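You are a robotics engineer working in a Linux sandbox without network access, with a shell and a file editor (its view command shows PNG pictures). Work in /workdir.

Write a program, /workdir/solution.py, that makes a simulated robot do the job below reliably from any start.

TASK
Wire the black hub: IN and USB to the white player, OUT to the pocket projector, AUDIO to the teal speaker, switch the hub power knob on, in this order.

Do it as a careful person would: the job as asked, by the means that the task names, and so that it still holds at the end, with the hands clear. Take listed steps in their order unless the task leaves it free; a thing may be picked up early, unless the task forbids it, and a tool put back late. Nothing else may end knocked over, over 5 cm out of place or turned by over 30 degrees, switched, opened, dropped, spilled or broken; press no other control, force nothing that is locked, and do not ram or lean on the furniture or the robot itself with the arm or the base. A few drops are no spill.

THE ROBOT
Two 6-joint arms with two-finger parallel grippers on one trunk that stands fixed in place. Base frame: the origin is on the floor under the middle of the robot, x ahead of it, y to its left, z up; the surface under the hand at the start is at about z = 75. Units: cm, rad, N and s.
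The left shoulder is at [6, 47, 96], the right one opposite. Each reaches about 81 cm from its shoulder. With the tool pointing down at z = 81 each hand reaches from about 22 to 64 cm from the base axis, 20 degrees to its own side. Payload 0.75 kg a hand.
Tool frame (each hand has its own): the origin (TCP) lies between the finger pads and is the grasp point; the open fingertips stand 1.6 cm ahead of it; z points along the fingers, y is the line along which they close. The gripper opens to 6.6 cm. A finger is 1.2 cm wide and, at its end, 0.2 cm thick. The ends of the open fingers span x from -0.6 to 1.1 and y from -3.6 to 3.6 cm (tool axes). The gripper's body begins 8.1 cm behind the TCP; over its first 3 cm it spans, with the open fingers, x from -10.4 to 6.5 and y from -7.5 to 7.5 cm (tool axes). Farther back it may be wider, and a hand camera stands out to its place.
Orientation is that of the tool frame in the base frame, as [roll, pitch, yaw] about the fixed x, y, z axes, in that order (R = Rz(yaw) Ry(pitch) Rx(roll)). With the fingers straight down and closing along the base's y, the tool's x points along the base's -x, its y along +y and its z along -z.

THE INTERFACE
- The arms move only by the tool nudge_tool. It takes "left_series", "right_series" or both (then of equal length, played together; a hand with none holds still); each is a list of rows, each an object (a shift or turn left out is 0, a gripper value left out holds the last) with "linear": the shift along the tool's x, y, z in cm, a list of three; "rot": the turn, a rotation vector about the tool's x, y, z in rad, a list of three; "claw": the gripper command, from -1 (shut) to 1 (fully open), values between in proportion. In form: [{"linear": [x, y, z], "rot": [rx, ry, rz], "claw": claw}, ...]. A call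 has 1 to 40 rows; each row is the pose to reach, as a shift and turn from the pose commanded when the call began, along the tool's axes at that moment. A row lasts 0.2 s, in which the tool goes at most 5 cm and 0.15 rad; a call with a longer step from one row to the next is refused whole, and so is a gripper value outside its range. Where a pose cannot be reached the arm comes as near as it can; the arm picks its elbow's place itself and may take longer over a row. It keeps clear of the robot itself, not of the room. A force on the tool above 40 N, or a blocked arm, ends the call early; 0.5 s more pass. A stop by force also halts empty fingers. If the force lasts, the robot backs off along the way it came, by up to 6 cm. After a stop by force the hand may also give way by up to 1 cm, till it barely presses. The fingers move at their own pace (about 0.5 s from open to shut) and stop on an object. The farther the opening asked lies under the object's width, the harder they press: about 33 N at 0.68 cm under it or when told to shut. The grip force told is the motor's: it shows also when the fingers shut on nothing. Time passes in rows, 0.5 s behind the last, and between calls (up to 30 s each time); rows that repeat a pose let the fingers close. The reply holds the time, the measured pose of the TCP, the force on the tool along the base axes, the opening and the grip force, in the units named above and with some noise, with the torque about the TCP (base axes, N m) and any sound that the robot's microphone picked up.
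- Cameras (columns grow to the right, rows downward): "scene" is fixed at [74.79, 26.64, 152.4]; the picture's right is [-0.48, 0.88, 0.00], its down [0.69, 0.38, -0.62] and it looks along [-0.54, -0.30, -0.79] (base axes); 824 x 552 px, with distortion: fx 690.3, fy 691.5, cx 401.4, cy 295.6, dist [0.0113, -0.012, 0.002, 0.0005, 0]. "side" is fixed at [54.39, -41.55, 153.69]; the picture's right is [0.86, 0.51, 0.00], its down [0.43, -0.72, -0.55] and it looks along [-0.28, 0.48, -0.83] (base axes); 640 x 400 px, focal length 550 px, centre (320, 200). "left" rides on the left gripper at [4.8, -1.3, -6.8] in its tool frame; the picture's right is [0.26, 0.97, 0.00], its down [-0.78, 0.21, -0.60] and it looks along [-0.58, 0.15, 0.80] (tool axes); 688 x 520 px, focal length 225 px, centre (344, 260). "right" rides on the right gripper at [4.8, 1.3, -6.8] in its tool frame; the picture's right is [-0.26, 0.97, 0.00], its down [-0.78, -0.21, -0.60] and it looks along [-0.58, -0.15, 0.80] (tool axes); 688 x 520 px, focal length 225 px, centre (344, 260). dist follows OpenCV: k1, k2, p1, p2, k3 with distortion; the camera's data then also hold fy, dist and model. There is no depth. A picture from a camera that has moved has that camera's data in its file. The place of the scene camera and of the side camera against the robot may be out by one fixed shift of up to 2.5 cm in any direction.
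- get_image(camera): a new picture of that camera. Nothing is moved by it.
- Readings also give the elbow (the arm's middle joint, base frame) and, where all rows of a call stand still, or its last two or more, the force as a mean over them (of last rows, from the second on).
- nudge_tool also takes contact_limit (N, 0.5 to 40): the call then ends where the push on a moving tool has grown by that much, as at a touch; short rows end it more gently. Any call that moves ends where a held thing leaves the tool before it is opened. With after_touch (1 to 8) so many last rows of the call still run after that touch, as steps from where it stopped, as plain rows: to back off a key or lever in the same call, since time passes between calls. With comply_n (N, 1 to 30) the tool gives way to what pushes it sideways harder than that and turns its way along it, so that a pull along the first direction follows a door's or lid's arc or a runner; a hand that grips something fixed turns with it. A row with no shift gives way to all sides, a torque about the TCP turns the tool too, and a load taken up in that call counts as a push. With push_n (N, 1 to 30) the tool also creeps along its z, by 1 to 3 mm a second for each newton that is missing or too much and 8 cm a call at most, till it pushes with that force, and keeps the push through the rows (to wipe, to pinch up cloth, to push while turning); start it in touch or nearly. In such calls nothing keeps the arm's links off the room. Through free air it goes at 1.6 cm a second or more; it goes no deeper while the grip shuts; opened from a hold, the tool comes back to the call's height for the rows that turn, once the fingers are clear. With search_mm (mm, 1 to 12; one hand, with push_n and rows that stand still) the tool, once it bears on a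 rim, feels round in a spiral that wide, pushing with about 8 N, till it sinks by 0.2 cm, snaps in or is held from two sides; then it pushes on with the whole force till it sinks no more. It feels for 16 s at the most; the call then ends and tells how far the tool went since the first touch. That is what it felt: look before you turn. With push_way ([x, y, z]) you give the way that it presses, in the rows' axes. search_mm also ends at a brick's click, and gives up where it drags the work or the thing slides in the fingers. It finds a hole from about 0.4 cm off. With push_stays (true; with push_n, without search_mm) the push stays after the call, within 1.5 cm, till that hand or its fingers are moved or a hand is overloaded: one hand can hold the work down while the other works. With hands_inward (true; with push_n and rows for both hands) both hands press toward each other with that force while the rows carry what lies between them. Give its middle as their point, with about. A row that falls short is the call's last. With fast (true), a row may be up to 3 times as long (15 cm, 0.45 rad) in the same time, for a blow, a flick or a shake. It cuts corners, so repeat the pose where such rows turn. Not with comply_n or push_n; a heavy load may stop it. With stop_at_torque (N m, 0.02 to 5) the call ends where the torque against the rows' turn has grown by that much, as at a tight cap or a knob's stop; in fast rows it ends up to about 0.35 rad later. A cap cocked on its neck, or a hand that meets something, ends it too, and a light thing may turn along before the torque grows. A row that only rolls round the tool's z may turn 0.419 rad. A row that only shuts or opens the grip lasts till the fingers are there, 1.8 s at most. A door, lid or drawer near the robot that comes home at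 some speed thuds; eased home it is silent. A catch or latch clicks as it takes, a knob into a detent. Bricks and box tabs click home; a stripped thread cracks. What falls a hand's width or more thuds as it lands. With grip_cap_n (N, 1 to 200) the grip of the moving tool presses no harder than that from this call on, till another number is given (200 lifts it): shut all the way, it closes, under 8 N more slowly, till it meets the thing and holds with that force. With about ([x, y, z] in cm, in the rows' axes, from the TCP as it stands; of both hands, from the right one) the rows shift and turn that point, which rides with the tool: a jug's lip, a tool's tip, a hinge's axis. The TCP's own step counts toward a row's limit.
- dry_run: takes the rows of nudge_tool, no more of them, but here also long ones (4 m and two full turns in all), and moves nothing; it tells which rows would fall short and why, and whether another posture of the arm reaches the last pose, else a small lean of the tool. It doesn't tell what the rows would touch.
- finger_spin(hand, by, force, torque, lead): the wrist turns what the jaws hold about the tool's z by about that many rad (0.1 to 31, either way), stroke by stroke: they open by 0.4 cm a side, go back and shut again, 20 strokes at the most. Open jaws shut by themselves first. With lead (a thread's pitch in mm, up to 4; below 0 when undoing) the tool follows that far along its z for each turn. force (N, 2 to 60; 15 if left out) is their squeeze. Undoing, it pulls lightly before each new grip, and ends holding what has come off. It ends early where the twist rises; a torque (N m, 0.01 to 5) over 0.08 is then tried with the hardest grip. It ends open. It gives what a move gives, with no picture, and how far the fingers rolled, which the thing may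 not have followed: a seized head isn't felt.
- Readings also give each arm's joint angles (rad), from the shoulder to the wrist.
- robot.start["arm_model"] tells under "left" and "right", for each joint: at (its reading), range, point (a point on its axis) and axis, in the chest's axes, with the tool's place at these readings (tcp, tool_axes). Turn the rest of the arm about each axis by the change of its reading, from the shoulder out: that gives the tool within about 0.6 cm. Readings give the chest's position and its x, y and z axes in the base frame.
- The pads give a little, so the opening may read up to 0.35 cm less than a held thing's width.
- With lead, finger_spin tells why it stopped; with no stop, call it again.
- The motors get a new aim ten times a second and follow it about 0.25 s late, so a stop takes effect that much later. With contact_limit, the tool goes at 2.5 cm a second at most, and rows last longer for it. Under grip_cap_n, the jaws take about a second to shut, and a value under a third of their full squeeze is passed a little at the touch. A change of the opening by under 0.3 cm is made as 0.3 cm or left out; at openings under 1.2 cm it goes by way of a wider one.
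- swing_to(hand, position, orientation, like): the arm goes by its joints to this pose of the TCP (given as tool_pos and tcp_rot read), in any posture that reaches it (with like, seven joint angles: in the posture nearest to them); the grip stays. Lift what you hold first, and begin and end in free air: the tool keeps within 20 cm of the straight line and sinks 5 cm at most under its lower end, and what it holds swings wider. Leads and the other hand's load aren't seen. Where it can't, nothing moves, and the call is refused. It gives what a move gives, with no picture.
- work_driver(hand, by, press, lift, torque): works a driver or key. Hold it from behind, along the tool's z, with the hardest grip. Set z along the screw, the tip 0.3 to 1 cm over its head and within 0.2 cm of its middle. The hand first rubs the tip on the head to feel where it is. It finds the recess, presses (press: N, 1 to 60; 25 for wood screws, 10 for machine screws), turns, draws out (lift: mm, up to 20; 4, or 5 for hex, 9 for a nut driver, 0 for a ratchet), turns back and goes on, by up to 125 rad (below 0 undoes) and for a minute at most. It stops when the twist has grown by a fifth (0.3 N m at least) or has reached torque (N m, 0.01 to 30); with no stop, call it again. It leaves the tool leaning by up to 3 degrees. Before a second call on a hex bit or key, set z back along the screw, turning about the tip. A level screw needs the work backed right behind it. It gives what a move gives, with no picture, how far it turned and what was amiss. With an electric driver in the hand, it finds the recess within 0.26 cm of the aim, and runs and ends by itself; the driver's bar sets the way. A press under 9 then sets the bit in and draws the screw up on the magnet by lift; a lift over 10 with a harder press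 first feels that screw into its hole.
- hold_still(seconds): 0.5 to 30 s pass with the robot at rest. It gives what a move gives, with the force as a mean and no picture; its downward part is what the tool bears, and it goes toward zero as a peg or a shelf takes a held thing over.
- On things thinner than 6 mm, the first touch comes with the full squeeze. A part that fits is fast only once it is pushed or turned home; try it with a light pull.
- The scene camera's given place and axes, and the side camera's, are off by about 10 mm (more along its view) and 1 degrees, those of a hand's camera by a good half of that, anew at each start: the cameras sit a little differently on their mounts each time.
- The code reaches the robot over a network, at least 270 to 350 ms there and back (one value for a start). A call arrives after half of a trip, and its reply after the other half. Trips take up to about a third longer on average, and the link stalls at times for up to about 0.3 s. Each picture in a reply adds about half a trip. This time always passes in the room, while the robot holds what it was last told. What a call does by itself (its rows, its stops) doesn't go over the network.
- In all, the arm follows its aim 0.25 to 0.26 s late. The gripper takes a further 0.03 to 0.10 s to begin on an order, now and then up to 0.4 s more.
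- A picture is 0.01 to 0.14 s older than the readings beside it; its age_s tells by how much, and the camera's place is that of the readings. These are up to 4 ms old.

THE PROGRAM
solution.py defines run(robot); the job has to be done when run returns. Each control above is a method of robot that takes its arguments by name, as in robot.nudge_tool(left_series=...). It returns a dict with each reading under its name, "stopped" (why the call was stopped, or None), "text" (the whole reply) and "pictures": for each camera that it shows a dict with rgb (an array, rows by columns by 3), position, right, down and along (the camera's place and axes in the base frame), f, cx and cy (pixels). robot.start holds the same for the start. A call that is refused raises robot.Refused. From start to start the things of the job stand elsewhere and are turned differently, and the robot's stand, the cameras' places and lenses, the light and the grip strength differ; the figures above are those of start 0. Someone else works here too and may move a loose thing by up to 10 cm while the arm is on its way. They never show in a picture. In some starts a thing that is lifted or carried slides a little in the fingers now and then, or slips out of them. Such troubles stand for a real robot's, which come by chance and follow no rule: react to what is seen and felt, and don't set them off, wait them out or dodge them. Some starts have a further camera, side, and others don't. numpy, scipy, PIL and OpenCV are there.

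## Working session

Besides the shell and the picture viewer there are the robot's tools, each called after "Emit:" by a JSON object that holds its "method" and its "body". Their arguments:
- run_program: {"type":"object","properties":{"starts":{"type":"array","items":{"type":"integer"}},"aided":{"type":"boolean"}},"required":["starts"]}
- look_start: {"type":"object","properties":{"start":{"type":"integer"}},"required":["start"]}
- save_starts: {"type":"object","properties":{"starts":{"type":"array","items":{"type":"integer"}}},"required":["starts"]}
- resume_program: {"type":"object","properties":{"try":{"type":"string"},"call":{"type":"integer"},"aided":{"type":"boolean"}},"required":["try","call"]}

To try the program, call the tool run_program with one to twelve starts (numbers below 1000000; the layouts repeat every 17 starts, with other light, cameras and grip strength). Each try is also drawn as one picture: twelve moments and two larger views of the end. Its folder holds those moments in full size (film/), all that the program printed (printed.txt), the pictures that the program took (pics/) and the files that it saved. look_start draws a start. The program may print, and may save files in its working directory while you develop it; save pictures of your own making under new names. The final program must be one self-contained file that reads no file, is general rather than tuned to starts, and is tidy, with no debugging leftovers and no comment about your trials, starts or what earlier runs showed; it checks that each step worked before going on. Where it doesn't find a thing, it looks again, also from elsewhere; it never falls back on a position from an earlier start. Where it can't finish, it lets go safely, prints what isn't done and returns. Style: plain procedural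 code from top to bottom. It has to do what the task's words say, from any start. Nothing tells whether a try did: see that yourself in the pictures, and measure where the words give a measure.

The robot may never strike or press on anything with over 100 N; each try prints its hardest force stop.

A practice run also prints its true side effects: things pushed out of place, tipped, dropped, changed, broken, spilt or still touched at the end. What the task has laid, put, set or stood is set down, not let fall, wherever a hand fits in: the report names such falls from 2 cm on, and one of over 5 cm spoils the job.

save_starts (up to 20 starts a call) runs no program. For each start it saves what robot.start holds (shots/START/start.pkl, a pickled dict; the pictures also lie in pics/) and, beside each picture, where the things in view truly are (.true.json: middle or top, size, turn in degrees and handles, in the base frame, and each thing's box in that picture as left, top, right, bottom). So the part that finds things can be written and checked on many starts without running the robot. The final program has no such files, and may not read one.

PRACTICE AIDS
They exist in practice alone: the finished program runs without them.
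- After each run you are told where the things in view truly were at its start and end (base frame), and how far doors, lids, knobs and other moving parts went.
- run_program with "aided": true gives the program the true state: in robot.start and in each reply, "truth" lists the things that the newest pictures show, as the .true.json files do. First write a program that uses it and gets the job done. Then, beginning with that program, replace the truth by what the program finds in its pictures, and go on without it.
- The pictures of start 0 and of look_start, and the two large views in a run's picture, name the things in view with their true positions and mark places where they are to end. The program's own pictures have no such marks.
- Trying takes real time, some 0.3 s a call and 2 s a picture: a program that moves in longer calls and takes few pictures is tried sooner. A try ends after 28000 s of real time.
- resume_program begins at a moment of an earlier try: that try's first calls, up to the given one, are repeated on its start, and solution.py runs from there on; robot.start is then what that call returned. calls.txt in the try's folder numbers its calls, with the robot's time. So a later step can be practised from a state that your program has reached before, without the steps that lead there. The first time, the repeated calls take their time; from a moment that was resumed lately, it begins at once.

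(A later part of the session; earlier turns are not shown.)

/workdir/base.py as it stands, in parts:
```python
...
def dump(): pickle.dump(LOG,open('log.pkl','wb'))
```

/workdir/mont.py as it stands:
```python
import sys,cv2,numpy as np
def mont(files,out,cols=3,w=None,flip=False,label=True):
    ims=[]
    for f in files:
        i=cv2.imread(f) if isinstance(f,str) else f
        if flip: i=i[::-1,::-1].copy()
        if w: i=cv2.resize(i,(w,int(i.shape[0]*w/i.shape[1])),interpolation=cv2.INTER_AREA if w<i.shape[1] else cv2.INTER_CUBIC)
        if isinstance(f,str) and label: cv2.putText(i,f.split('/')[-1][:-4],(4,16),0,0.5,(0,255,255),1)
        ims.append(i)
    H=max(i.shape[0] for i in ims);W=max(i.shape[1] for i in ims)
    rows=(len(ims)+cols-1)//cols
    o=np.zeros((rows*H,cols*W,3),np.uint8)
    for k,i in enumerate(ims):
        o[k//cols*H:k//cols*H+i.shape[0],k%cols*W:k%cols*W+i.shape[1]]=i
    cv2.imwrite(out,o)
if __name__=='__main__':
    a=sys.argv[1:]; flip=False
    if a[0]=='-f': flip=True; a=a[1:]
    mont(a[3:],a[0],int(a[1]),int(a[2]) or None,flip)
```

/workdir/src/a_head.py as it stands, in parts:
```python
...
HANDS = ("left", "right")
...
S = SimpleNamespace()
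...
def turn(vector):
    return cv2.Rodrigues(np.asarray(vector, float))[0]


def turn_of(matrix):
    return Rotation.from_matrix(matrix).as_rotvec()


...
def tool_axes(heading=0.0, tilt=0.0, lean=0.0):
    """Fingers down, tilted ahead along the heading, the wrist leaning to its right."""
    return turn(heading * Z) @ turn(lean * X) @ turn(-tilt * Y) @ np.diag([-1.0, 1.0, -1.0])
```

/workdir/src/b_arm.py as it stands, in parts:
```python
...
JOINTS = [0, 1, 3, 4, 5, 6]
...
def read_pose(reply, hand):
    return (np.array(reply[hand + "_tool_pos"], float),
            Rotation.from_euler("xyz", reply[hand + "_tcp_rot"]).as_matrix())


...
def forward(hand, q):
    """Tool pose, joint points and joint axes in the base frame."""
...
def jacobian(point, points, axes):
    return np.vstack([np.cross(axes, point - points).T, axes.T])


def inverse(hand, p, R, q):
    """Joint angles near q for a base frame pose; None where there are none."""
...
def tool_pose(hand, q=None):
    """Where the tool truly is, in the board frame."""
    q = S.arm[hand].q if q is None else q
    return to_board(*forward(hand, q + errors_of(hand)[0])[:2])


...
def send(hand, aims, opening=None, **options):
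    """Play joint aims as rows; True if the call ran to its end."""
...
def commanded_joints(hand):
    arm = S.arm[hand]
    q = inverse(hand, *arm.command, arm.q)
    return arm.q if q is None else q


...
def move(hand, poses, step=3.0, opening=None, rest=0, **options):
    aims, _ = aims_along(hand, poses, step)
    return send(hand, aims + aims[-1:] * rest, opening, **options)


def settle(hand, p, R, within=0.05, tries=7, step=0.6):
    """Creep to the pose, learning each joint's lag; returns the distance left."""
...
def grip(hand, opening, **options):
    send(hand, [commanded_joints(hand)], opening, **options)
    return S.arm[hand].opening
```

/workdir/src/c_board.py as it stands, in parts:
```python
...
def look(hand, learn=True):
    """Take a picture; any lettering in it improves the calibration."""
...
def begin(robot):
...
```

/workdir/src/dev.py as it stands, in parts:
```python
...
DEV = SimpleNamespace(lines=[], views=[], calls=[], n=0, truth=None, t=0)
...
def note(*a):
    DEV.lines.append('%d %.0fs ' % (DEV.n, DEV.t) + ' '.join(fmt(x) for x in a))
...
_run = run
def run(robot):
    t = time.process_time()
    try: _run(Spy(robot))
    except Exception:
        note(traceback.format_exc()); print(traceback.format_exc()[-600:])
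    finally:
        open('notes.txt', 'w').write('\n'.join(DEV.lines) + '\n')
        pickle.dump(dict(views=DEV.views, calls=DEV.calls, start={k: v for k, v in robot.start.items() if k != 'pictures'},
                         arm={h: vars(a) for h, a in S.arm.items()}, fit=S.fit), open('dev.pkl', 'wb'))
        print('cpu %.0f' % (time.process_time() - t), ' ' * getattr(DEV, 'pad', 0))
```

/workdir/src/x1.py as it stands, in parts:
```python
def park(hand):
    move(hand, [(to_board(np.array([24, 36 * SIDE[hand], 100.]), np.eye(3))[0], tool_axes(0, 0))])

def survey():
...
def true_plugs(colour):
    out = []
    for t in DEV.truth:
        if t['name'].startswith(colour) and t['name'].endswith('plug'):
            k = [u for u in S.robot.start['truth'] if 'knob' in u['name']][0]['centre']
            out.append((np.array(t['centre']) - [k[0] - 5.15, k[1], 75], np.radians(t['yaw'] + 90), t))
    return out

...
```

```bash
cd /workdir; cat > t_stiff.py <<'EOF'
import pickle, numpy as np
src=''.join(open('src/'+f).read() for f in ('a_head.py','b_arm.py','c_board.py'))
exec(src)
np.set_printoptions(precision=2,suppress=True,linewidth=200)
d=pickle.load(open('runs/004_start0/dev.pkl','rb'))
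S.arm={h:SimpleNamespace(**a) for h,a in d['arm'].items()}; S.fit=d['fit']
st=d['start']
cmd={h:read_pose(st,h) for h in HANDS}
rows=[]
for n,(name,kw,r) in enumerate(d['calls'],1):
    if name!='nudge_tool': continue
    for h in HANDS:
        if h+'_series' in kw:
            row=kw[h+'_series'][-1]; p,R=cmd[h]
            cmd[h]=(p+R@row['linear'],R@turn(row['rot']))
            if h=='left':
                q=inverse(h,*read_pose(r,h),np.array(r[h+'_joint angles'])[JOINTS])
                qc=inverse(h,*cmd[h],q)
                p,R,pts,ax=forward(h,q)
                J=jacobian(p,pts,ax); J[:3]/=100
                w=np.r_[r[h+'_force'],r[h+'_ft_torque']]
                rows.append((n,(qc-q)*1000,-J.T@w))
                print(n,(qc-q)*1000,-J.T@w, w)
print(d['calls'][69][2]['text'])
E=np.array([r[1] for r in rows]);T=np.array([r[2] for r in rows])
for j in range(6):
    A=np.c_[E[:,j]/1000,np.ones(len(E))]; c=np.linalg.lstsq(A,T[:,j],rcond=None)[0]; print(j,c,np.std(T[:,j]-A@c))
EOF
python3 t_stiff.py
```

```text
2 [  2.89   4.07  -3.27  -7.81 -11.85   2.77] [ 0.31 -0.29 -1.29 -0.04 -1.07  0.02] [-2.8   3.9  -0.7   0.06  0.09  0.  ]
4 [  4.69 -22.18  10.67 -13.11  -4.6   12.07] [-0.15 -0.2   0.89  0.06  0.64  0.01] [ 2.8  -2.7  -0.6   0.04  0.07  0.01]
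6 [-4.91  6.18 -0.88  0.55 -1.94 -5.98] [ 0.03 -0.3  -1.01  0.1  -0.51  0.04] [-2.3   1.9  -0.4  -0.01 -0.1  -0.04]
8 [ 2.52  0.91  9.62 -5.34 -6.94  9.46] [ 0.33 -0.22 -1.14 -0.13 -0.78 -0.05] [-2.4   3.5   0.1  -0.06 -0.04  0.02]
10 [  0.46 -16.44   5.77  -0.58   7.71   0.06] [-0.04 -0.34  0.87  0.03  0.82 -0.  ] [ 2.7  -2.2  -1.9  -0.03 -0.12  0.  ]
12 [  2.98   7.56  12.53 -15.74 -10.73  11.09] [0.15 0.68 0.55 0.13 0.01 0.01] [0.5  0.   1.6  0.07 0.04 0.03]
14 [ 1.55 13.61 -5.93 -7.59 -3.85  6.12] [ 0.04 -0.09 -0.9  -0.06 -0.45  0.03] [-2.2   2.3   0.2  -0.06 -0.07 -0.05]
16 [ -5.73 -20.96  -0.51   3.9    1.75   1.11] [ 0.3  -0.82 -0.35  0.16  0.19  0.01] [ 1.    0.1  -2.1  -0.02 -0.05 -0.01]
17 [-3.06 -8.04  3.9  -2.77 15.74 -0.67] [-0.11  0.17  0.78 -0.08  0.56 -0.  ] [ 1.4  -1.5   0.4  -0.06 -0.16  0.  ]
34 [  4.16  12.43 -13.77  -5.46   6.84   6.41] [ 0.4  -0.41 -0.7   0.1  -0.29  0.  ] [-0.4   1.7  -0.8  -0.02 -0.02 -0.01]
36 [-3.06  5.3  -2.5  -6.27  3.04  6.46] [ 0.12 -0.25 -0.92 -0.18 -0.43  0.02] [-2.    2.    0.2  -0.11 -0.01 -0.04]
38 [ 2.37  9.94  5.07 -4.69 -1.36  4.14] [ 0.01  0.07  0.05 -0.04 -0.06 -0.01] [ 0.1  -0.2   0.3   0.04  0.08  0.05]
39 [-2.45  9.05 -4.11 -6.59  4.54  2.7 ] [-0.27  0.13 -0.72 -0.24 -0.46 -0.01] [-2.6   1.2   1.3  -0.05 -0.04 -0.02]
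41 [ 1.54  9.95  1.12 -6.96 -3.55  6.85] [ 0.02  0.05 -0.63 -0.14 -0.54 -0.01] [-1.6   1.1   1.3   0.09  0.08  0.06]
42 [-2.95  6.54  9.43 -2.79 -2.34 -1.47] [-0.25  0.52  0.47 -0.01  0.08 -0.01] [ 0.2  -1.    1.    0.02  0.04  0.03]
43 [ -2.22 -19.58  10.73  -0.27  -0.83  -4.73] [-0.56 -0.02  1.35  0.08  0.95 -0.  ] [ 2.5  -3.6  -2.1   0.03 -0.04 -0.01]
45 [ -2.23 -18.33  10.02  -0.41  -1.33  -4.47] [-0.31  0.44  0.83  0.11  0.46  0.02] [ 1.1  -1.6   0.   -0.06 -0.05 -0.06]
47 [ -0.66 -18.58   0.54  -5.24   1.15   2.18] [ 0.19 -0.88 -0.23 -0.01  0.32  0.  ] [ 0.9   0.   -2.6  -0.06 -0.04 -0.03]
49 [  3.5    9.73 -10.28   4.85  -2.54  -6.35] [ 0.38 -0.41 -1.46 -0.09 -0.96  0.01] [-2.6   3.9   0.3   0.08 -0.03  0.03]
52 [ -1.01   6.25  -1.46  -5.97 -11.03   5.31] [ 0.2  -0.17 -1.14 -0.2  -0.79 -0.04] [-2.5   3.1   0.9   0.03  0.07  0.06]
54 [-0.18  5.68 -0.65 -4.83 -5.16  3.73] [ 0.73  0.04 -1.17  0.07 -0.83  0.03] [-2.3   4.5   1.2  -0.09 -0.09 -0.08]
55 [  4.63 -20.65  -1.31  -7.45  -7.8    9.22] [ 0.1  -0.76 -0.52 -0.07 -0.15  0.  ] [-0.1   0.3  -1.2   0.05  0.02  0.02]
56 [  5.53 -22.67   2.11  -9.7  -11.28  11.52] [ 0.75 -1.24 -0.69  0.   -0.16 -0.03] [ 1.1   0.7  -2.2   0.02  0.05  0.04]
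58 [-4.09  6.37 -5.43 -2.55  0.47  0.09] [ 0.3  -0.54 -1.39 -0.17 -0.76 -0.  ] [-2.7   3.7   0.1  -0.1  -0.02 -0.04]
60 [-6.96  5.79 -5.86 -1.03 -0.45 -1.11] [-0.33 -0.36 -1.5  -0.29 -0.87  0.01] [-4.2   3.6   0.7  -0.05 -0.04 -0.03]
62 [-11.69   4.82  -3.38  -1.35  -8.06  -4.63] [-0.52 -0.72 -2.65 -0.52 -1.56  0.  ] [-7.2   6.2   1.1  -0.04 -0.04 -0.02]
64 [-14.93   8.9  -10.09  -4.54  -7.61  -2.77] [-0.85  0.39 -2.48 -0.52 -1.84 -0.03] [-9.    7.1   3.6   0.   -0.09  0.03]
66 [-19.68  11.11 -13.5   -4.89 -13.59 -12.72] [-0.8   0.29 -3.28 -0.66 -2.43 -0.06] [-11.1    9.3    4.3    0.02  -0.06   0.07]
68 [-23.88  11.42 -13.03  -7.84 -23.1  -20.75] [-0.89  2.14 -4.18 -0.78 -3.84 -0.15] [-16.9   14.8    9.8    0.07  -0.09   0.19]
70 [-28.1   13.2  -15.75  -9.32 -29.35 -24.87] [-1.43  1.91 -5.07 -1.01 -4.43 -0.13] [-19.9   16.5   10.3    0.13  -0.11   0.2 ]
72 [-31.43  11.49 -16.17 -13.48 -35.75 -21.36] [-1.16  2.07 -6.14 -1.1  -5.4  -0.12] [-22.8   20.2   12.1    0.18  -0.03   0.21]
74 [-35.13   8.91 -19.2  -14.46 -37.76 -24.12] [-1.94  1.08 -6.47 -1.4  -5.22 -0.13] [-23.4   18.8   10.2    0.15  -0.02   0.21]
76 [-37.24   7.51 -25.22 -16.06 -35.49 -27.46] [-2.09  0.12 -7.47 -1.66 -5.54 -0.17] [-25.2   20.3    9.     0.01  -0.06   0.19]
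78 [-38.84   5.25 -27.67 -17.98 -36.8  -30.13] [-1.77 -0.58 -8.26 -1.69 -5.91 -0.18] [-26.1   22.     8.3   -0.03  -0.1    0.18]
80 [-40.77   3.83 -29.96 -21.81 -38.23 -30.68] [-2.17 -1.56 -8.51 -1.86 -5.75 -0.15] [-25.9   20.8    6.4   -0.03  -0.04   0.15]
83 [-40.81   2.04 -26.22 -22.52 -42.62 -30.53] [-2.61 -2.06 -9.05 -2.09 -5.95 -0.2 ] [-27.5   21.2    5.8   -0.05  -0.09   0.2 ]
84 [-29.57   1.17  -9.28 -10.42 -18.82 -10.  ] [-1.57 -0.53 -4.24 -1.1  -2.85 -0.03] [-14.2   10.5    3.6   -0.13   0.07  -0.02]
86 [ -0.82 -26.56  -1.05   2.37  -0.3   -5.17] [-0.3  -1.08 -0.43 -0.16  0.19  0.01] [ 0.1  -0.7  -2.2  -0.08 -0.08 -0.05]
time_s: 105.0
left_tool_pos: [44.74, 6.7, 81.01]
left_tcp_rot: [3.112, 0.408, -3.086]
left_force: [-19.9, 16.5, 10.3]
left_mean force: [-19.38, 16.13, 10.68]
left_ft_torque: [0.13, -0.11, 0.2]
left_opening: 1.89
left_grasp_force: 33.1
left_joint angles: [0.93, 0.766, 0.0, 1.293, -0.449, 0.923, 1.236]
left_elbow: [21.01, 26.9, 113.51]
right_tool_pos: [22.67, -35.84, 100.08]
right_tcp_rot: [3.084, -0.062, 3.133]
right_force: [0.8, -0.7, -0.2]
right_mean force: [0.38, 0.37, 0.0]
right_ft_torque: [-0.02, 0.0, -0.02]
right_opening: 2.05
right_grasp_force: 0.1
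right_joint angles: [0.51, -0.496, 0.0, 2.243, 0.082, 1.422, 0.504]
right_elbow: [-1.91, -51.4, 125.21]
left joints allow a turn about the tool's z of: [4.189, -1.745]
chest position: [-0.05, 0.04, 96.01]
chest axes: [[1.0, 0.0, 0.0006], [0.0, 1.0, -0.0003], [-0.0006, 0.0003, 1.0]]
0 [53.81  0.09] 0.27337898034683644
1 [29.26 -0.11] 0.7829904909576103
2 [234.78  -0.91] 1.0932831699023675
3 [71.29  0.07] 0.41443839765339646
4 [137.42  -0.11] 0.7263239058016914
5 [ 4.48 -0.01] 0.03413385681789028
```

```bash
cd /workdir; cat >> src/dev.py <<'EOF'

def mark(name, **extra):
    state = {k: v for k, v in vars(S).items() if k not in ('robot', 'reply')}
    pickle.dump((state, extra, DEV.n), open('mark_%s_%d.pkl' % (name, DEV.n), 'wb'))
    note('MARK', name)
def restore(robot, path):
    state, extra, DEV.n = pickle.load(open(path, 'rb'))
    vars(S).update(state); S.robot = robot
    return SimpleNamespace(**extra)
EOF
python3 - <<'EOF'
s=open('/workdir/src/x1.py').read()
head=s[:s.index('def run(robot)')]
open('/workdir/src/x0.py','w').write(head)
EOF
cat > src/x2.py <<'EOF'
def state(tag, hand, goal, Rg, colour='red'):
    look(hand, False)
    p, R = tool_pose(hand)
    note(tag, 'at', p - goal, np.degrees(turn_of(R @ Rg.T)), 'F', S.arm[hand].force, [(e[0].round(2).tolist(), e[2]['yaw'], e[2].get('tilt')) for e in true_plugs(colour) if e[0][2] > 2])

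def run(robot):
    begin(robot)
    survey()
    park('right')
    hand = 'left'; tilt = np.radians(25)
    move(hand, [((-10, 15, 14), tool_axes(0.6, 0.2))], opening=3.6); look(hand)
    c, hd, t = min(true_plugs('red'), key=lambda e: e[0][0])
    u = np.array([np.cos(hd), np.sin(hd), 0]); front = c + 1.75 * u
    R = tool_axes(hd, tilt)
    tip = np.array([0.3, 0, 1.15])
    p = front - 1.5 * u - R @ tip; p[2] = 2.1
    move(hand, [(p + 4 * Z, R)]); look(hand)
    settle(hand, p + 1.5 * Z, R, .1); look(hand)
    settle(hand, p, R, .05); look(hand); note('F', S.arm[hand].force)
    note('grip', grip(hand, 0)); look(hand); note('F', S.arm[hand].force, [e[:2] for e in true_plugs('red')])
    p, R = tool_pose(hand)
    front_t = R.T @ (front - p); axes_t = R.T @ turn(hd * Z)
    note('front in tool', front_t)
    move(hand, [(p + 6 * Z, R)], step=1.5); look(hand)
    Rg = axes_t.T
    goal = np.array([0, 2.5, 4.6]) - Rg @ front_t
    move(hand, [(goal + [-4, 0, 4], Rg)], step=2); look(hand)
    move(hand, [(goal + [-3, 0, 0.3], Rg)], step=1); look(hand)
    settle(hand, goal + [-1.2, 0, 0.05], Rg); state('ready', hand, goal, Rg)
    mark('ready', goal=goal, Rg=Rg)
    way = (tool_pose(hand)[1].T @ X).tolist()
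    send(hand, [commanded_joints(hand)] * 5, push_n=25, push_way=way, search_mm=3)
    state('pushed', hand, goal, Rg)
    robot.get_image(camera='side')
    grip(hand, 3.6); state('open', hand, goal, Rg)
EOF
cat > mk.sh <<'EOF'
#!/bin/bash
cd /workdir/src; cat "$@" dev.py > ../solution.py
EOF
chmod +x mk.sh; ./mk.sh a_head.py b_arm.py c_board.py x0.py x2.py
```

```text
(no output)
```

Emit:
{"method": "run_program", "body": {"starts": [0], "aided": true}}

```text
start 0: the program ran to its end; ended at 119 s after 69 calls; force stops 0; side effects: none; picture: runs/005_start0/film.png
truly, at the start (base frame, cm): red video lead middle [35.3, 9.6, 75.3]; red video plug middle [42.0, 20.7, 75.6], turned -22.0 degrees; red video plug middle [38.1, 22.3, 75.6], turned -22.0 degrees; white power lead middle [25.7, 12.5, 75.2]; white power plug middle [32.2, 23.8, 75.5], turned -21.0 degrees; white power plug middle [28.2, 25.3, 75.5], turned -21.0 degrees; blue video lead middle [40.1, -4.0, 75.3]; blue video plug middle [43.2, -16.7, 75.6], turned -176.0 degrees; blue video plug middle [39.0, -17.0, 75.6], turned -176.0 degrees; green audio lead middle [26.8, -8.6, 75.3]; green audio plug middle [33.5, -20.1, 75.6], turned -159.0 degrees; green audio plug middle [29.6, -21.6, 75.6], turned -159.0 degrees; hub power knob middle [52.0, 4.0, 82.0], turned to 0.0 degrees (shut 0.0, open 90.0); video lead plug middle [62.0, -7.0, 75.5], turned 0.0 degrees
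truly, at the end (base frame, cm): red video lead middle [35.6, 0.7, 75.5]; red video plug middle [41.6, 12.7, 75.6], turned 143.0 degrees; red video plug middle [44.5, 9.1, 75.9], turned 162.0 degrees; white power lead middle [25.7, 12.5, 75.2]; white power plug middle [32.2, 23.8, 75.5], turned -21.0 degrees; white power plug middle [28.2, 25.3, 75.5], turned -21.0 degrees; blue video lead middle [40.0, -4.0, 75.3]; blue video plug middle [43.2, -16.7, 75.6], turned -176.0 degrees; blue video plug middle [39.0, -17.0, 75.6], turned -176.0 degrees; green audio lead middle [26.6, -8.8, 75.3]; green audio plug middle [33.5, -20.1, 75.6], turned -159.0 degrees; green audio plug middle [29.6, -21.6, 75.6], turned -159.0 degrees; hub power knob middle [52.0, 4.0, 82.0], turned to 0.0 degrees (shut 0.0, open 90.0); video lead plug middle [62.0, -7.0, 75.5], turned 0.0 degrees; cross bit middle [67.5, 10.0, 77.1], turned -90.0 degrees; tin lid middle [68.5, 4.5, 77.0], turned -90.0 degrees
truly, parts that move: hub power knob turns from 0 (shut) to 90 (open) degrees: 0 at the start, 0 to 0 on the way, 0 at the end
cpu 4
```

```bash
cd /workdir; tail -22 runs/005_start0/notes.txt | cut -c1-400; ls runs/005_start0 runs/005_start0/pics | tail -22; cd runs/005_start0/pics; python3 ../../../mont.py -f ../../../v/a.png 2 700 $(ls *.png | tail -4)
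```

```text
56 91s register 9 19
56 91s off [0.03 0.03 -0] [0.01 -0.01 -0.02]
57 93s settle left [-0.01 -0.02 -0.33] way [-27.67 29.87 -58.27 17.86 -0.44 -44.35] got [-27.43 36.76 -59.55 16.78 -3.92 -45.62] lag [-2.7 4.93 -0.79 -0.48 -9.35 0.8]
58 94s settle left [-0.07 0.27 -0.44] way [-0.23 -6.89 1.28 1.08 3.48 1.27] got [-1.51 0.22 2.36 1.01 9.11 -1.23] lag [-1.42 -27.27 8.54 -0.41 -3.9 3.93]
59 96s settle left [0.01 0.12 0.06] way [1.28 -7.12 -1.08 0.07 -5.62 2.49] got [-0.27 -9.79 1.2 1.36 -3.6 2.31] lag [4.98 -24.6 -3.62 -1.69 -5.35 3.48]
60 97s settle left [-0.07 -0.07 0.16] way [1.55 2.67 -2.28 -1.29 -2.02 0.18] got [4.64 -1.04 0.09 -6.63 -1.96 8.23] lag [1.89 9.98 -7.14 3.65 -5.42 -4.57]
61 98s settle left [0.14 -0.07 -0.08] way [-3.09 3.72 -2.38 5.35 -0.07 -8.05] got [-4.54 8.93 -9.02 5.73 -0.55 -7.9] lag [-1.25 4.77 -0.49 -0.86 -4.97 0.65]
62 99s settle left [0.14 -0.02 0] way [1.45 -5.21 6.64 -0.38 0.48 -0.15] got [-0.27 -1.2 -1.43 1.2 5.24 -0.14] lag [4.33 -28.61 18.12 -2.64 -9.7 0.56]
63 101s settle left [-0.1 0.11 0.02] way [1.72 -4.02 8.08 -1.59 -4.76 -0.01] got [2 -6.98 12.16 -0.42 -1.93 0.25] lag [4.05 -25.65 14.04 -4.41 -8.25 0.37]
64 101s register 9 21
64 101s off [0.01 0 -0.01] [0.02 -0.08 -0.02]
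64 101s ready at [-1.25 0.09 0.1] [0.18 0.22 0.05] F [3.29 -4.2 -2.3] [([-2.95, 2.7, 4.7], -90.0, 90)]
64 101s MARK ready
65 116s STOPPED stopped in row 5 (left hand): it sank and bears again, or is held from two sides; the commanded pose is now the measured one
65 116s TEXT the left tool went since the first touch: [3.01, -1.67, 1.03]
65 116s TEXT stopped in row 5 (left hand): it sank and bears again, or is held from two sides; the commanded pose is now the measured one
66 116s register 8 28
66 116s off [0.02 -0 0] [-0 -0.04 -0.01]
66 116s pushed at [2.04 -2.15 1.83] [-0.18 5.44 -3.56] F [-11.4 4.03 -3.5] [([-0.55, 0.5, 6.9], -90.0, 5)]
69 118s register 8 28
69 118s off [0.02 -0 0] [-0.01 -0.05 -0.01]
69 118s open at [2.03 -2.19 1.83] [-0.23 5.33 -3.59] F [1.98 -2.72 1.21] []
048_left.json
048_left.png
052_left.json
052_left.png
062_left.json
062_left.png
064_left.json
064_left.png
066_left.json
066_left.png
069_left.json
069_left.png
071_left.json
071_left.png
081_left.json
081_left.png
084_left.json
084_left.png
085_side.json
085_side.png
087_left.json
087_left.png
```

View /workdir/v/a.png

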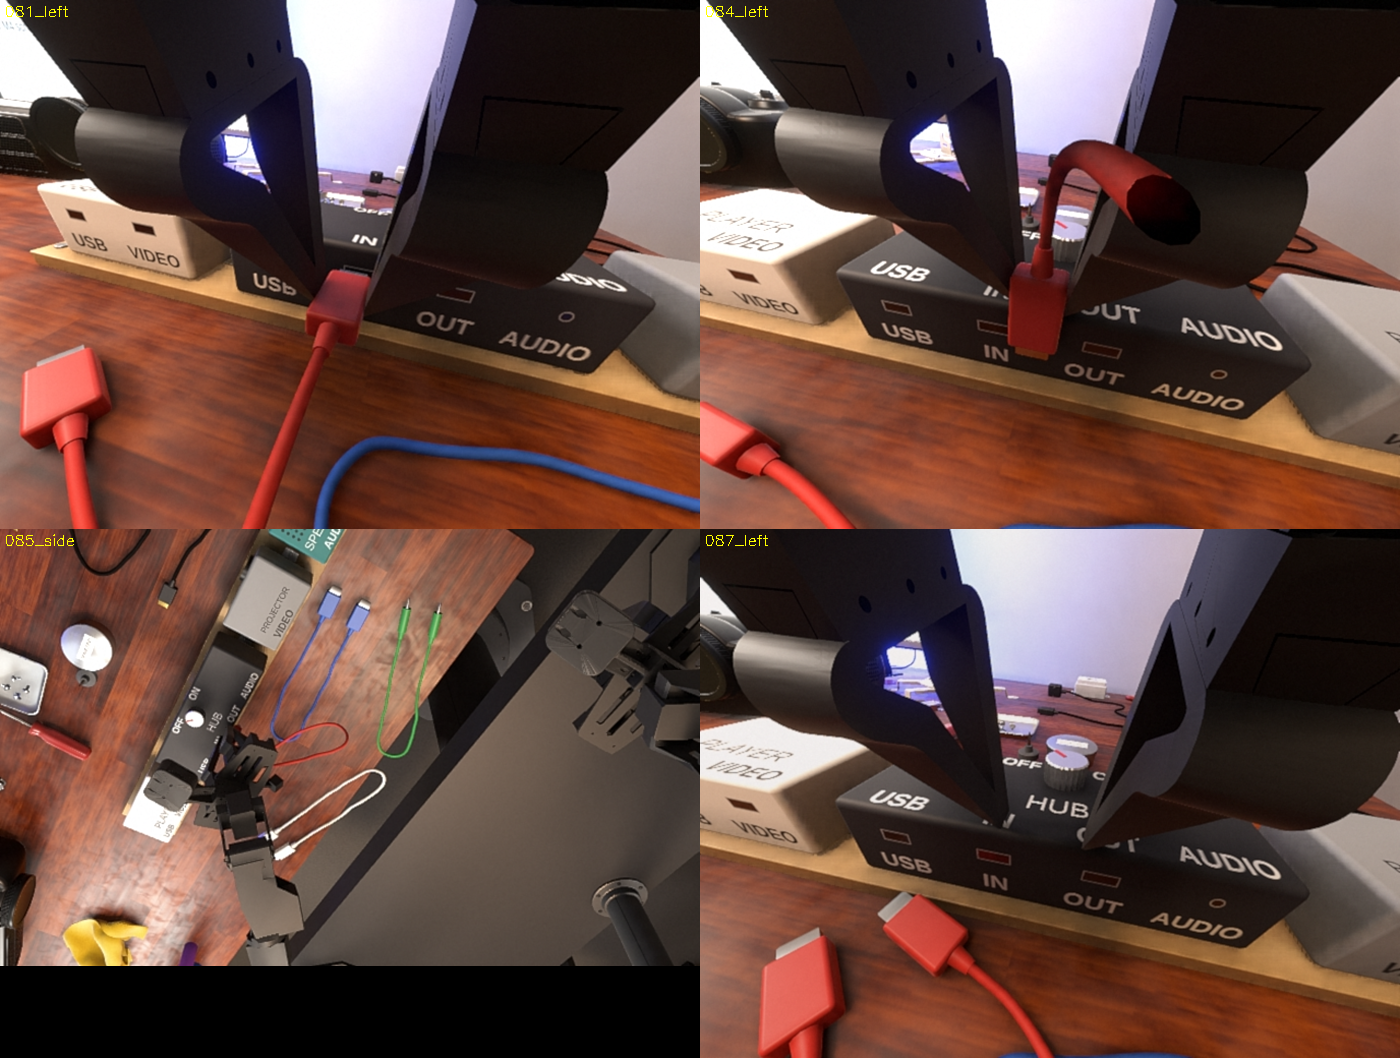

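```bash
cd /workdir; cat > t_stiff.py <<'EOF'
import pickle, numpy as np, sys
src=''.join(open('src/'+f).read() for f in ('a_head.py','b_arm.py','c_board.py'))
exec(src)
np.set_printoptions(precision=2,suppress=True,linewidth=200)
def data(path,hand='left'):
    d=pickle.load(open(path,'rb'))
    S.arm={h:SimpleNamespace(**a) for h,a in d['arm'].items()}; S.fit=d['fit']
    st=d['start']
    cmd={h:read_pose(st,h) for h in HANDS}
    rows=[]
    for n,(name,kw,r) in enumerate(d['calls'],1):
        if name!='nudge_tool': continue
        for h in HANDS:
            if h+'_series' in kw:
                row=kw[h+'_series'][-1]; p,R=cmd[h]
                cmd[h]=(p+R@row['linear'],R@turn(row['rot']))
                if r['stopped'] or 'push_n' in kw: cmd[h]=read_pose(r,h); continue
                if h==hand:
                    q=inverse(h,*read_pose(r,h),np.array(r[h+'_joint angles'])[JOINTS])
                    qc=inverse(h,*cmd[h],q)
                    p,R,pts,ax=forward(h,q)
                    J=jacobian(p,pts,ax); J[:3]/=100
                    w=np.r_[r.get(h+'_mean force',r[h+'_force']),r[h+'_ft_torque']]
                    rows.append((n,(qc-q),J,w,q))
    return rows
if __name__=='__main__':
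  rows=data('runs/004_start0/dev.pkl')
  for name,sel in (('free',[r for r in rows if r[0]<58]),('push',[r for r in rows if 58<=r[0]<85]),('all',rows)):
    A=np.vstack([-np.linalg.pinv(J[:3].T)*e for n,e,J,w,q in sel]); b=np.concatenate([w[:3] for n,e,J,w,q in sel])
    K=np.linalg.lstsq(A,b,rcond=None)[0]; print(name,'pinv3',K,np.std(b-A@K))
    A=np.vstack([-(np.linalg.inv(J.T)*e)[:3] for n,e,J,w,q in sel])
    K=np.linalg.lstsq(A,b,rcond=None)[0]; print(name,'inv6',K,np.std(b-A@K))
    A=np.vstack([-(np.linalg.pinv(J[:3,:3].T)*e[:3]) for n,e,J,w,q in sel])
    K=np.linalg.lstsq(A,b,rcond=None)[0]; print(name,'first3',K,np.std(b-A@K))
EOF
python3 t_stiff.py
```

```text
free pinv3 [    32.58     30.95     92.3     167.8      90.35 -70673.07] 1.1100083355986348
free inv6 [ 44.78  39.87  29.18  29.75 -34.82 -32.36] 1.2488566555418437
free first3 [26.25 33.05 38.74] 1.4433772193904761
push pinv3 [  -15.93   139.77   205.95   792.88   171.28 15242.08] 1.5421004881664202
push inv6 [ 228.31  184.56  232.36  590.74  -45.08 -109.75] 3.1953915224072906
push first3 [ 59.19 129.42 283.41] 2.8243466244675495
all pinv3 [     -0.74      32.09     151.07     269.45     169.13 -135103.97] 1.6328788113039616
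all inv6 [167.62  44.16 185.48 -13.79  -9.57 -87.99] 3.8588293977043517
all first3 [ 64.49  18.96 268.43] 3.537173347018294
```

```bash
cd /workdir; cat > src/x3.py <<'EOF'
def run(robot):
    begin(robot)
    survey()
    park('right')
    hand = 'left'; R = tool_axes(0, 0.45)
    p = np.array([5.1, 0, 6.75]) - R @ [0.3, 0, 0.8]
    move(hand, [(p + 4 * Z, R)], opening=4.5); look(hand)
    settle(hand, p + 1.5 * Z, R, .15); settle(hand, p, R, .1); look(hand)
    grip(hand, 0); look(hand)
    mark('knob')
    q0 = S.arm[hand].q.copy()
    for j, a in enumerate((.05, .03, .025, .04, .025)):
        for k in (1, 2, 3, 1.5, 0, -1, -2, -3, -1.5, 0):
            q = q0.copy(); q[j] += a * k
            if not send(hand, [q] * 4): note('stop'); break
            note(j, k, S.arm[hand].force, 1000 * (q - S.arm[hand].q), 1000 * (S.arm[hand].q - q0))
    look(hand)
    grip(hand, 4.5)
EOF
./mk.sh a_head.py b_arm.py c_board.py x0.py x3.py
```

```text
(no output)
```

Emit:
{"method": "run_program", "body": {"starts": [0], "aided": true}}

```text
start 0: the program ran to its end; ended at 148 s after 90 calls; force stops 1, the hardest at 42 N; side effects: none; picture: runs/006_start0/film.png
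truly, at the start (base frame, cm): red video lead middle [35.3, 9.6, 75.3]; red video plug middle [42.0, 20.7, 75.6], turned -22.0 degrees; red video plug middle [38.1, 22.3, 75.6], turned -22.0 degrees; white power lead middle [25.7, 12.5, 75.2]; white power plug middle [32.2, 23.8, 75.5], turned -21.0 degrees; white power plug middle [28.2, 25.3, 75.5], turned -21.0 degrees; blue video lead middle [40.1, -4.0, 75.3]; blue video plug middle [43.2, -16.7, 75.6], turned -176.0 degrees; blue video plug middle [39.0, -17.0, 75.6], turned -176.0 degrees; green audio lead middle [26.8, -8.6, 75.3]; green audio plug middle [33.5, -20.1, 75.6], turned -159.0 degrees; green audio plug middle [29.6, -21.6, 75.6], turned -159.0 degrees; hub power knob middle [52.0, 4.0, 82.0], turned to 0.0 degrees (shut 0.0, open 90.0); video lead plug middle [62.0, -7.0, 75.5], turned 0.0 degrees
truly, at the end (base frame, cm): red video lead middle [35.3, 9.6, 75.3]; red video plug middle [42.0, 20.7, 75.6], turned -22.0 degrees; red video plug middle [38.1, 22.3, 75.6], turned -22.0 degrees; white power lead middle [25.7, 12.5, 75.2]; white power plug middle [32.2, 23.8, 75.5], turned -21.0 degrees; white power plug middle [28.2, 25.3, 75.5], turned -21.0 degrees; blue video lead middle [40.1, -4.0, 75.3]; blue video plug middle [43.2, -16.7, 75.6], turned -176.0 degrees; blue video plug middle [39.0, -17.0, 75.6], turned -176.0 degrees; green audio lead middle [26.8, -8.6, 75.3]; green audio plug middle [33.5, -20.1, 75.6], turned -159.0 degrees; green audio plug middle [29.6, -21.6, 75.6], turned -159.0 degrees; hub power knob middle [52.0, 4.0, 82.0], turned to 1.2 degrees (shut 0.0, open 90.0); video lead plug middle [62.0, -7.0, 75.5], turned 0.0 degrees; tin lid middle [68.5, 4.5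, 77.0], turned -90.0 degrees; cross bit middle [67.5, 10.0, 77.1], turned -90.0 degrees
truly, parts that move: hub power knob turns from 0 (shut) to 90 (open) degrees: 0 at the start, 0 to 2.4 on the way, 1.2 at the end
cpu 4
```

```bash
cd /workdir; sed -n '/MARK/,$p' runs/006_start0/notes.txt | cut -c1-200
```

```text
52 85s MARK knob
53 88s 0 1 [-6.44 13.99 2.67] [47.68 -8.25 18.24 0.7 -21.13 -1.89] [2.32 8.25 -18.24 -0.7 21.13 1.89]
54 89s 0 2 [1.01 12.65 -0.2] [94.9 -8.42 17.46 10.32 -22.84 -5.48] [5.1 8.42 -17.46 -10.32 22.84 5.48]
55 91s STOPPED stopped in row 4 (left hand): the arm was blocked (hand on something outside); the commanded pose is now the measured one
55 91s TEXT stops so far: 1
55 91s TEXT stopped in row 4 (left hand): the arm was blocked (hand on something outside); the commanded pose is now the measured one
55 91s stop
56 92s TEXT stops so far: 1
56 92s 1 1 [-6.91 5.48 15.25] [-3.85 25.26 8.94 8.47 -11.96 -2.5] [3.85 4.74 -8.94 -8.47 11.96 2.5]
57 94s TEXT stops so far: 1
57 94s 1 2 [-14.66 13.2 23.5] [-3.59 56.02 7.18 8.91 -9.45 -4.63] [3.59 3.98 -7.18 -8.91 9.45 4.63]
58 96s STOPPED stopped in row 3 (left hand): the force on the tool passed its limit at 42 N (the readings are from after the stop); the commanded pose is now the measured one
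58 96s TEXT stops so far: 2, the hardest at 42 N
58 96s TEXT stopped in row 3 (left hand): the force on the tool passed its limit at 42 N (the readings are from after the stop); the commanded pose is now the measured one
58 96s stop
59 97s TEXT stops so far: 2, the hardest at 42 N
59 97s 2 1 [4.19 -5.07 5.58] [-3.45 6.69 10.42 11.28 8.66 -5.86] [3.45 -6.69 14.58 -11.28 -8.66 5.86]
60 99s TEXT stops so far: 2, the hardest at 42 N
60 99s 2 2 [10.68 -11.47 7.81] [-2.68 13.7 20.78 12.34 22.62 -0.21] [2.68 -13.7 29.22 -12.34 -22.62 0.21]
61 101s TEXT stops so far: 2, the hardest at 42 N
61 101s 2 3 [15.69 -15.79 6.31] [-3.11 19.39 34.11 15.9 32.75 0.09] [3.11 -19.39 40.89 -15.9 -32.75 -0.09]
62 102s TEXT stops so far: 2, the hardest at 42 N
62 102s 2 1.50 [7.63 -6.62 -0.95] [-3.22 13.51 8.99 12.76 21.28 -4.32] [3.22 -13.51 28.51 -12.76 -21.28 4.32]
63 104s TEXT stops so far: 2, the hardest at 42 N
63 104s 2 0 [-0.47 0.99 -0.76] [-1.3 4.88 -9.29 1.5 5.33 1.9] [1.3 -4.88 9.29 -1.5 -5.33 -1.9]
64 106s TEXT stops so far: 2, the hardest at 42 N
64 106s 2 -1 [-9.39 9.62 -4.07] [0.08 0.52 -24.68 -5.7 -2.08 8.28] [-0.08 -0.52 -0.32 5.7 2.08 -8.28]
65 107s TEXT stops so far: 2, the hardest at 42 N
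65 107s 2 -2 [-16.61 17.16 -7.18] [0.21 -7.38 -33.07 -9.53 -16.79 4.88] [-0.21 7.38 -16.93 9.53 16.79 -4.88]
66 109s TEXT stops so far: 2, the hardest at 42 N
66 109s 2 -3 [-21.35 22.3 -10.02] [0.92 -12.93 -45.77 -14.57 -27.09 10.03] [-0.92 12.93 -29.23 14.57 27.09 -10.03]
67 111s TEXT stops so far: 2, the hardest at 42 N
67 111s 2 -1.50 [-11.63 9.49 4.77] [0.79 -11.53 -11.93 -12.23 -24.02 8.12] [-0.79 11.53 -25.57 12.23 24.02 -8.12]
68 112s TEXT stops so far: 2, the hardest at 42 N
68 112s 2 0 [-1.64 -0.35 6.31] [0.11 -5.76 13.16 -6.96 -14.09 6.54] [-0.11 5.76 -13.16 6.96 14.09 -6.54]
69 114s TEXT stops so far: 2, the hardest at 42 N
69 114s 3 1 [1.35 -1.63 7.24] [6.12 2.67 -0.55 14.17 0.71 29.88] [-6.12 -2.67 0.55 25.83 -0.71 -29.88]
70 116s TEXT stops so far: 2, the hardest at 42 N
70 116s 3 2 [2.05 0.74 6.92] [13.14 2.05 5.88 28.25 -3.62 45.32] [-13.14 -2.05 -5.88 51.75 3.62 -45.32]
71 117s TEXT stops so far: 2, the hardest at 42 N
71 117s 3 3 [5.37 -1.21 7.94] [24.57 8.22 -0.68 30.65 5.63 61.51] [-24.57 -8.22 0.68 89.35 -5.63 -61.51]
72 119s TEXT stops so far: 2, the hardest at 42 N
72 119s 3 1.50 [-1.77 4.73 -0.48] [15.2 5.89 -0.6 3.75 2.7 29.16] [-15.2 -5.89 0.6 56.25 -2.7 -29.16]
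73 121s TEXT stops so far: 2, the hardest at 42 N
73 121s 3 0 [-4.38 4.22 -1.81] [2.23 0.59 4.02 -12.89 -5.74 10.25] [-2.23 -0.59 -4.02 12.89 5.74 -10.25]
74 122s TEXT stops so far: 2, the hardest at 42 N
74 122s 3 -1 [-5.49 4.54 -1.92] [-7.6 -0.4 -1.44 -16.64 -3.6 -14.99] [7.6 0.4 1.44 -23.36 3.6 14.99]
75 124s TEXT stops so far: 2, the hardest at 42 N
75 124s 3 -2 [-5.51 2.19 -4.48] [-15.72 -0.38 -7.21 -26.08 -1.54 -24.69] [15.72 0.38 7.21 -53.92 1.54 24.69]
76 126s TEXT stops so far: 2, the hardest at 42 N
76 126s 3 -3 [-7.84 2.26 -0.01] [-26.21 -0.44 -16.89 -24.28 2.21 -40.03] [26.21 0.44 16.89 -95.72 -2.21 40.03]
77 127s TEXT stops so far: 2, the hardest at 42 N
77 127s 3 -1.50 [-5.56 3.67 0.49] [-15.77 -0.01 -8.3 -4.4 -0.99 -0.03] [15.77 0.01 8.3 -55.6 0.99 0.03]
78 129s TEXT stops so far: 2, the hardest at 42 N
78 129s 3 0 [-1.21 1.2 5.28] [-2.61 0.07 1.61 7.11 -4.51 8.29] [2.61 -0.07 -1.61 -7.11 4.51 -8.29]
79 130s TEXT stops so far: 2, the hardest at 42 N
79 130s 4 1 [5.22 -4.03 -4.64] [-2.61 1.33 0.47 6.61 18.97 2.25] [2.61 -1.33 -0.47 -6.61 6.03 -2.25]
80 132s TEXT stops so far: 2, the hardest at 42 N
80 132s 4 2 [13.51 -13.2 -5.53] [-2.85 0.27 2.56 7.38 41.43 -1.58] [2.85 -0.27 -2.56 -7.38 8.57 1.58]
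81 134s TEXT stops so far: 2, the hardest at 42 N
81 134s 4 3 [22.95 -21.33 -13.91] [-2.92 -0.37 5.08 6.69 61.03 -6.98] [2.92 0.37 -5.08 -6.69 13.97 6.98]
82 136s TEXT stops so far: 2, the hardest at 42 N
82 136s 4 1.50 [10.76 -10.76 -3] [-2.72 -0.94 4.89 6.75 26.42 -5.3] [2.72 0.94 -4.89 -6.75 11.08 5.3]
83 137s TEXT stops so far: 2, the hardest at 42 N
83 137s 4 0 [0.24 -1.35 6.51] [-1.86 4.84 -9.1 5.72 4.8 5.77] [1.86 -4.84 9.1 -5.72 -4.8 -5.77]
84 139s TEXT stops so far: 2, the hardest at 42 N
84 139s 4 -1 [-8.06 7.13 4.98] [-1.78 4.42 -8.26 5.14 -19.8 8.07] [1.78 -4.42 8.26 -5.14 -5.2 -8.07]
85 140s TEXT stops so far: 2, the hardest at 42 N
85 140s 4 -2 [-16.87 15.38 13.15] [-0.26 7.24 -14.82 1.99 -35.5 14.17] [0.26 -7.24 14.82 -1.99 -14.5 -14.17]
86 142s TEXT stops so far: 2, the hardest at 42 N
86 142s 4 -3 [-24.23 21.55 16.04] [3.03 9.12 -20.86 -2.76 -46.61 27.99] [-3.03 -9.12 20.86 2.76 -28.39 -27.99]
87 144s TEXT stops so far: 2, the hardest at 42 N
87 144s 4 -1.50 [-12.1 11.75 5.02] [2.76 9.15 -18.95 -3.5 -14.25 23.32] [-2.76 -9.15 18.95 3.5 -23.25 -23.32]
88 146s TEXT stops so far: 2, the hardest at 42 N
88 146s 4 0 [0.26 0.45 -3.16] [2.49 8.16 -15.39 -3.14 15.71 13.81] [-2.49 -8.16 15.39 3.14 -15.71 -13.81]
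89 146s register 8 10
89 146s off [0.04 0.02 0.01] [-0.05 0.01 -0.02]
90 147s TEXT stops so far: 2, the hardest at 42 N
```

```bash
cd /workdir; cat > t2.py <<'EOF'
from t_stiff import *
import matplotlib
EOF
cat > t2.py <<'EOF'
from t_stiff import *
rows=[r for r in data('runs/006_start0/dev.pkl') if 52<r[0]<89]
for n,e,J,w,q in rows: print(n,e*1000,-J.T@w,w[3:])
E=np.array([r[1] for r in rows]);T=np.array([-r[2].T@r[3] for r in rows])
for j in range(6):
    A=np.c_[E[:,j],np.ones(len(E))]; c=np.linalg.lstsq(A,T[:,j],rcond=None)[0]; print(j,c,np.std(T[:,j]-A@c))
d=pickle.load(open('runs/006_start0/dev.pkl','rb')); print(d['calls'][54][2]['text'])
EOF
python3 t2.py
```

```text
53 [ 47.68  -8.25  18.24   0.7  -21.13  -1.89] [ 3.47  0.29 -2.2   0.2  -2.26 -0.12] [-0.76  0.04 -0.22]
54 [ 94.9   -8.42  17.46  10.32 -22.84  -5.48] [ 6.04 -0.81 -1.8   0.78 -1.46 -0.12] [-0.77  0.16 -0.22]
56 [ -3.85  25.26   8.94   8.47 -11.96  -2.5 ] [-0.41  8.36  3.04  0.63 -1.03 -0.  ] [0.04 0.01 0.02]
57 [-3.59 56.02  7.18  8.91 -9.45 -4.63] [-0.24 12.28  3.33  0.56 -2.54 -0.09] [-0.32  0.15 -0.05]
59 [-3.45  6.69 10.42 11.28  8.66 -5.86] [-0.52  4.5   3.74  0.5   1.64 -0.06] [-0.09 -0.14  0.02]
60 [-2.68 13.7  20.78 12.34 22.62 -0.21] [-0.66  6.72  6.48  0.82  3.12 -0.  ] [0.12 0.16 0.06]
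61 [-3.11 19.39 34.11 15.9  32.75  0.09] [-0.57  7.2   8.23  1.07  4.81 -0.12] [-0.27 -0.26 -0.01]
62 [-3.22 13.51  8.99 12.76 21.28 -4.32] [ 0.18  1.16  2.66  0.46  2.24 -0.1 ] [-0.26 -0.39 -0.03]
63 [-1.3   4.88 -9.29  1.5   5.33  1.9 ] [ 0.27 -0.56 -0.48  0.16 -0.22  0.02] [ 0.08 -0.17  0.01]
64 [  0.08   0.52 -24.68  -5.7   -2.08   8.28] [ 0.39 -4.19 -4.66 -0.38 -2.64  0.04] [ 0.06 -0.23 -0.02]
65 [  0.21  -7.38 -33.07  -9.53 -16.79   4.88] [ 0.56 -7.34 -8.13 -1.09 -4.51  0.1 ] [-0.28 -0.08 -0.24]
66 [  0.92 -12.93 -45.77 -14.57 -27.09  10.03] [  0.96 -10.14 -10.9   -1.38  -6.11   0.09] [-0.18 -0.02 -0.17]
67 [  0.79 -11.53 -11.93 -12.23 -24.02   8.12] [-0.54  0.64 -2.44 -0.52 -2.97  0.03] [0.19 0.41 0.07]
68 [  0.11  -5.76  13.16  -6.96 -14.09   6.54] [-0.8   3.63  1.76 -0.07 -0.04 -0.04] [0.01 0.3  0.06]
69 [ 6.12  2.67 -0.55 14.17  0.71 29.88] [-0.1   4.19  2.41  0.9   0.09  0.24] [0.77 0.06 0.08]
70 [13.14  2.05  5.88 28.25 -3.62 45.32] [ 1.07  3.84  2.    1.43 -0.16  0.49] [ 0.89 -0.1  -0.15]
71 [24.57  8.22 -0.68 30.65  5.63 61.51] [1.43 4.87 3.2  1.82 0.53 0.67] [ 1.04 -0.11 -0.3 ]
72 [15.2   5.89 -0.6   3.75  2.7  29.16] [ 1.23 -0.83 -1.27  0.28 -0.84  0.17] [-0.05 -0.07 -0.2 ]
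73 [  2.23   0.59   4.02 -12.89  -5.74  10.25] [ 0.06 -1.84 -2.06 -0.46 -1.13 -0.06] [-0.18  0.08 -0.01]
74 [ -7.6   -0.4   -1.44 -16.64  -3.6  -14.99] [-0.28 -1.81 -2.12 -1.06 -1.05 -0.25] [-0.64  0.29 -0.02]
75 [-15.72  -0.38  -7.21 -26.08  -1.54 -24.69] [-1.3  -3.1  -2.46 -1.61 -0.67 -0.38] [-0.77  0.33  0.05]
76 [-26.21  -0.44 -16.89 -24.28   2.21 -40.03] [-2.36 -0.25 -1.06 -1.59 -0.43 -0.41] [-0.97  0.19 -0.05]
77 [-15.77  -0.01  -8.3   -4.4   -0.99  -0.03] [-0.69 -0.48 -1.39 -0.4  -1.1  -0.02] [-0.04 -0.01  0.  ]
78 [-2.61  0.07  1.61  7.11 -4.51  8.29] [ 0.1   3.02  1.33  0.41 -0.2  -0.  ] [ 0.13 -0.05  0.06]
79 [-2.61  1.33  0.47  6.61 18.97  2.25] [ 0.31 -1.89  0.19  0.16  1.18  0.04] [-0.04 -0.22 -0.07]
80 [-2.85  0.27  2.56  7.38 41.43 -1.58] [-0.37 -0.77  3.05  0.28  3.59 -0.02] [-0.14 -0.23 -0.06]
81 [-2.92 -0.37  5.08  6.69 61.03 -6.98] [-0.06 -4.19  3.46  0.1   5.77 -0.14] [-0.37 -0.29 -0.03]
82 [-2.72 -0.94  4.89  6.75 26.42 -5.3 ] [-0.36  0.47  3.14  0.28  3.11 -0.12] [-0.25 -0.3   0.  ]
83 [-1.86  4.84 -9.1   5.72  4.8   5.77] [-0.52  3.92  2.23  0.32  0.25  0.1 ] [0.22 0.21 0.  ]
84 [ -1.78   4.42  -8.26   5.14 -19.8    8.07] [-0.1   1.31 -1.39 -0.04 -2.2   0.1 ] [0.35 0.24 0.06]
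85 [ -0.26   7.24 -14.82   1.99 -35.5   14.17] [-0.07  4.72 -1.74  0.17 -4.23  0.17] [0.5  0.27 0.06]
86 [  3.03   9.12 -20.86  -2.76 -46.61  27.99] [-0.37  5.11 -3.33 -0.09 -5.98  0.23] [0.59 0.44 0.04]
87 [  2.76   9.15 -18.95  -3.5  -14.25  23.32] [ 0.27  0.3  -3.17 -0.11 -3.56  0.22] [0.53 0.38 0.02]
88 [  2.49   8.16 -15.39  -3.14  15.71  13.81] [ 0.29 -2.19 -1.33 -0.21 -0.35  0.06] [ 0.08  0.2  -0.03]
0 [66.73 -0.03] 0.3853044779443962
1 [268.12  -0.1 ] 3.0211588901532913
2 [195.3    0.43] 2.1498701682256462
3 [59.47 -0.04] 0.2013489969061138
4 [115.48  -0.52] 1.0510770409694385
5 [10.69 -0.04] 0.055300811343915464
time_s: 90.8
left_tool_pos: [52.11, 4.33, 83.02]
left_tcp_rot: [3.117, 0.45, -3.094]
left_force: [0.1, 0.0, 1.7]
left_mean force: [6.5, 12.76, 4.52]
left_ft_torque: [-0.29, 0.26, -0.16]
left_opening: 2.43
left_grasp_force: 32.8
left_joint angles: [0.86, 0.979, 0.0, 0.82, -0.41, 1.108, 1.054]
left_elbow: [24.4, 25.6, 107.81]
right_tool_pos: [22.63, -35.84, 100.05]
right_tcp_rot: [3.084, -0.058, 3.133]
right_force: [0.3, 1.0, 0.1]
right_mean force: [0.58, 0.66, -0.24]
right_ft_torque: [-0.03, 0.01, 0.03]
right_opening: 2.05
right_grasp_force: 0.1
right_joint angles: [0.511, -0.499, 0.0, 2.244, 0.08, 1.417, 0.508]
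right_elbow: [-2.01, -51.49, 125.2]
left joints allow a turn about the tool's z of: [4.014, -1.92]
chest position: [-0.01, 0.02, 96.01]
chest axes: [[1.0, -0.0001, 0.0], [0.0001, 1.0, 0.0], [0.0, 0.0, 1.0]]
stops so far: 1
stopped in row 4 (left hand): the arm was blocked (hand on something outside); the commanded pose is now the measured one
```

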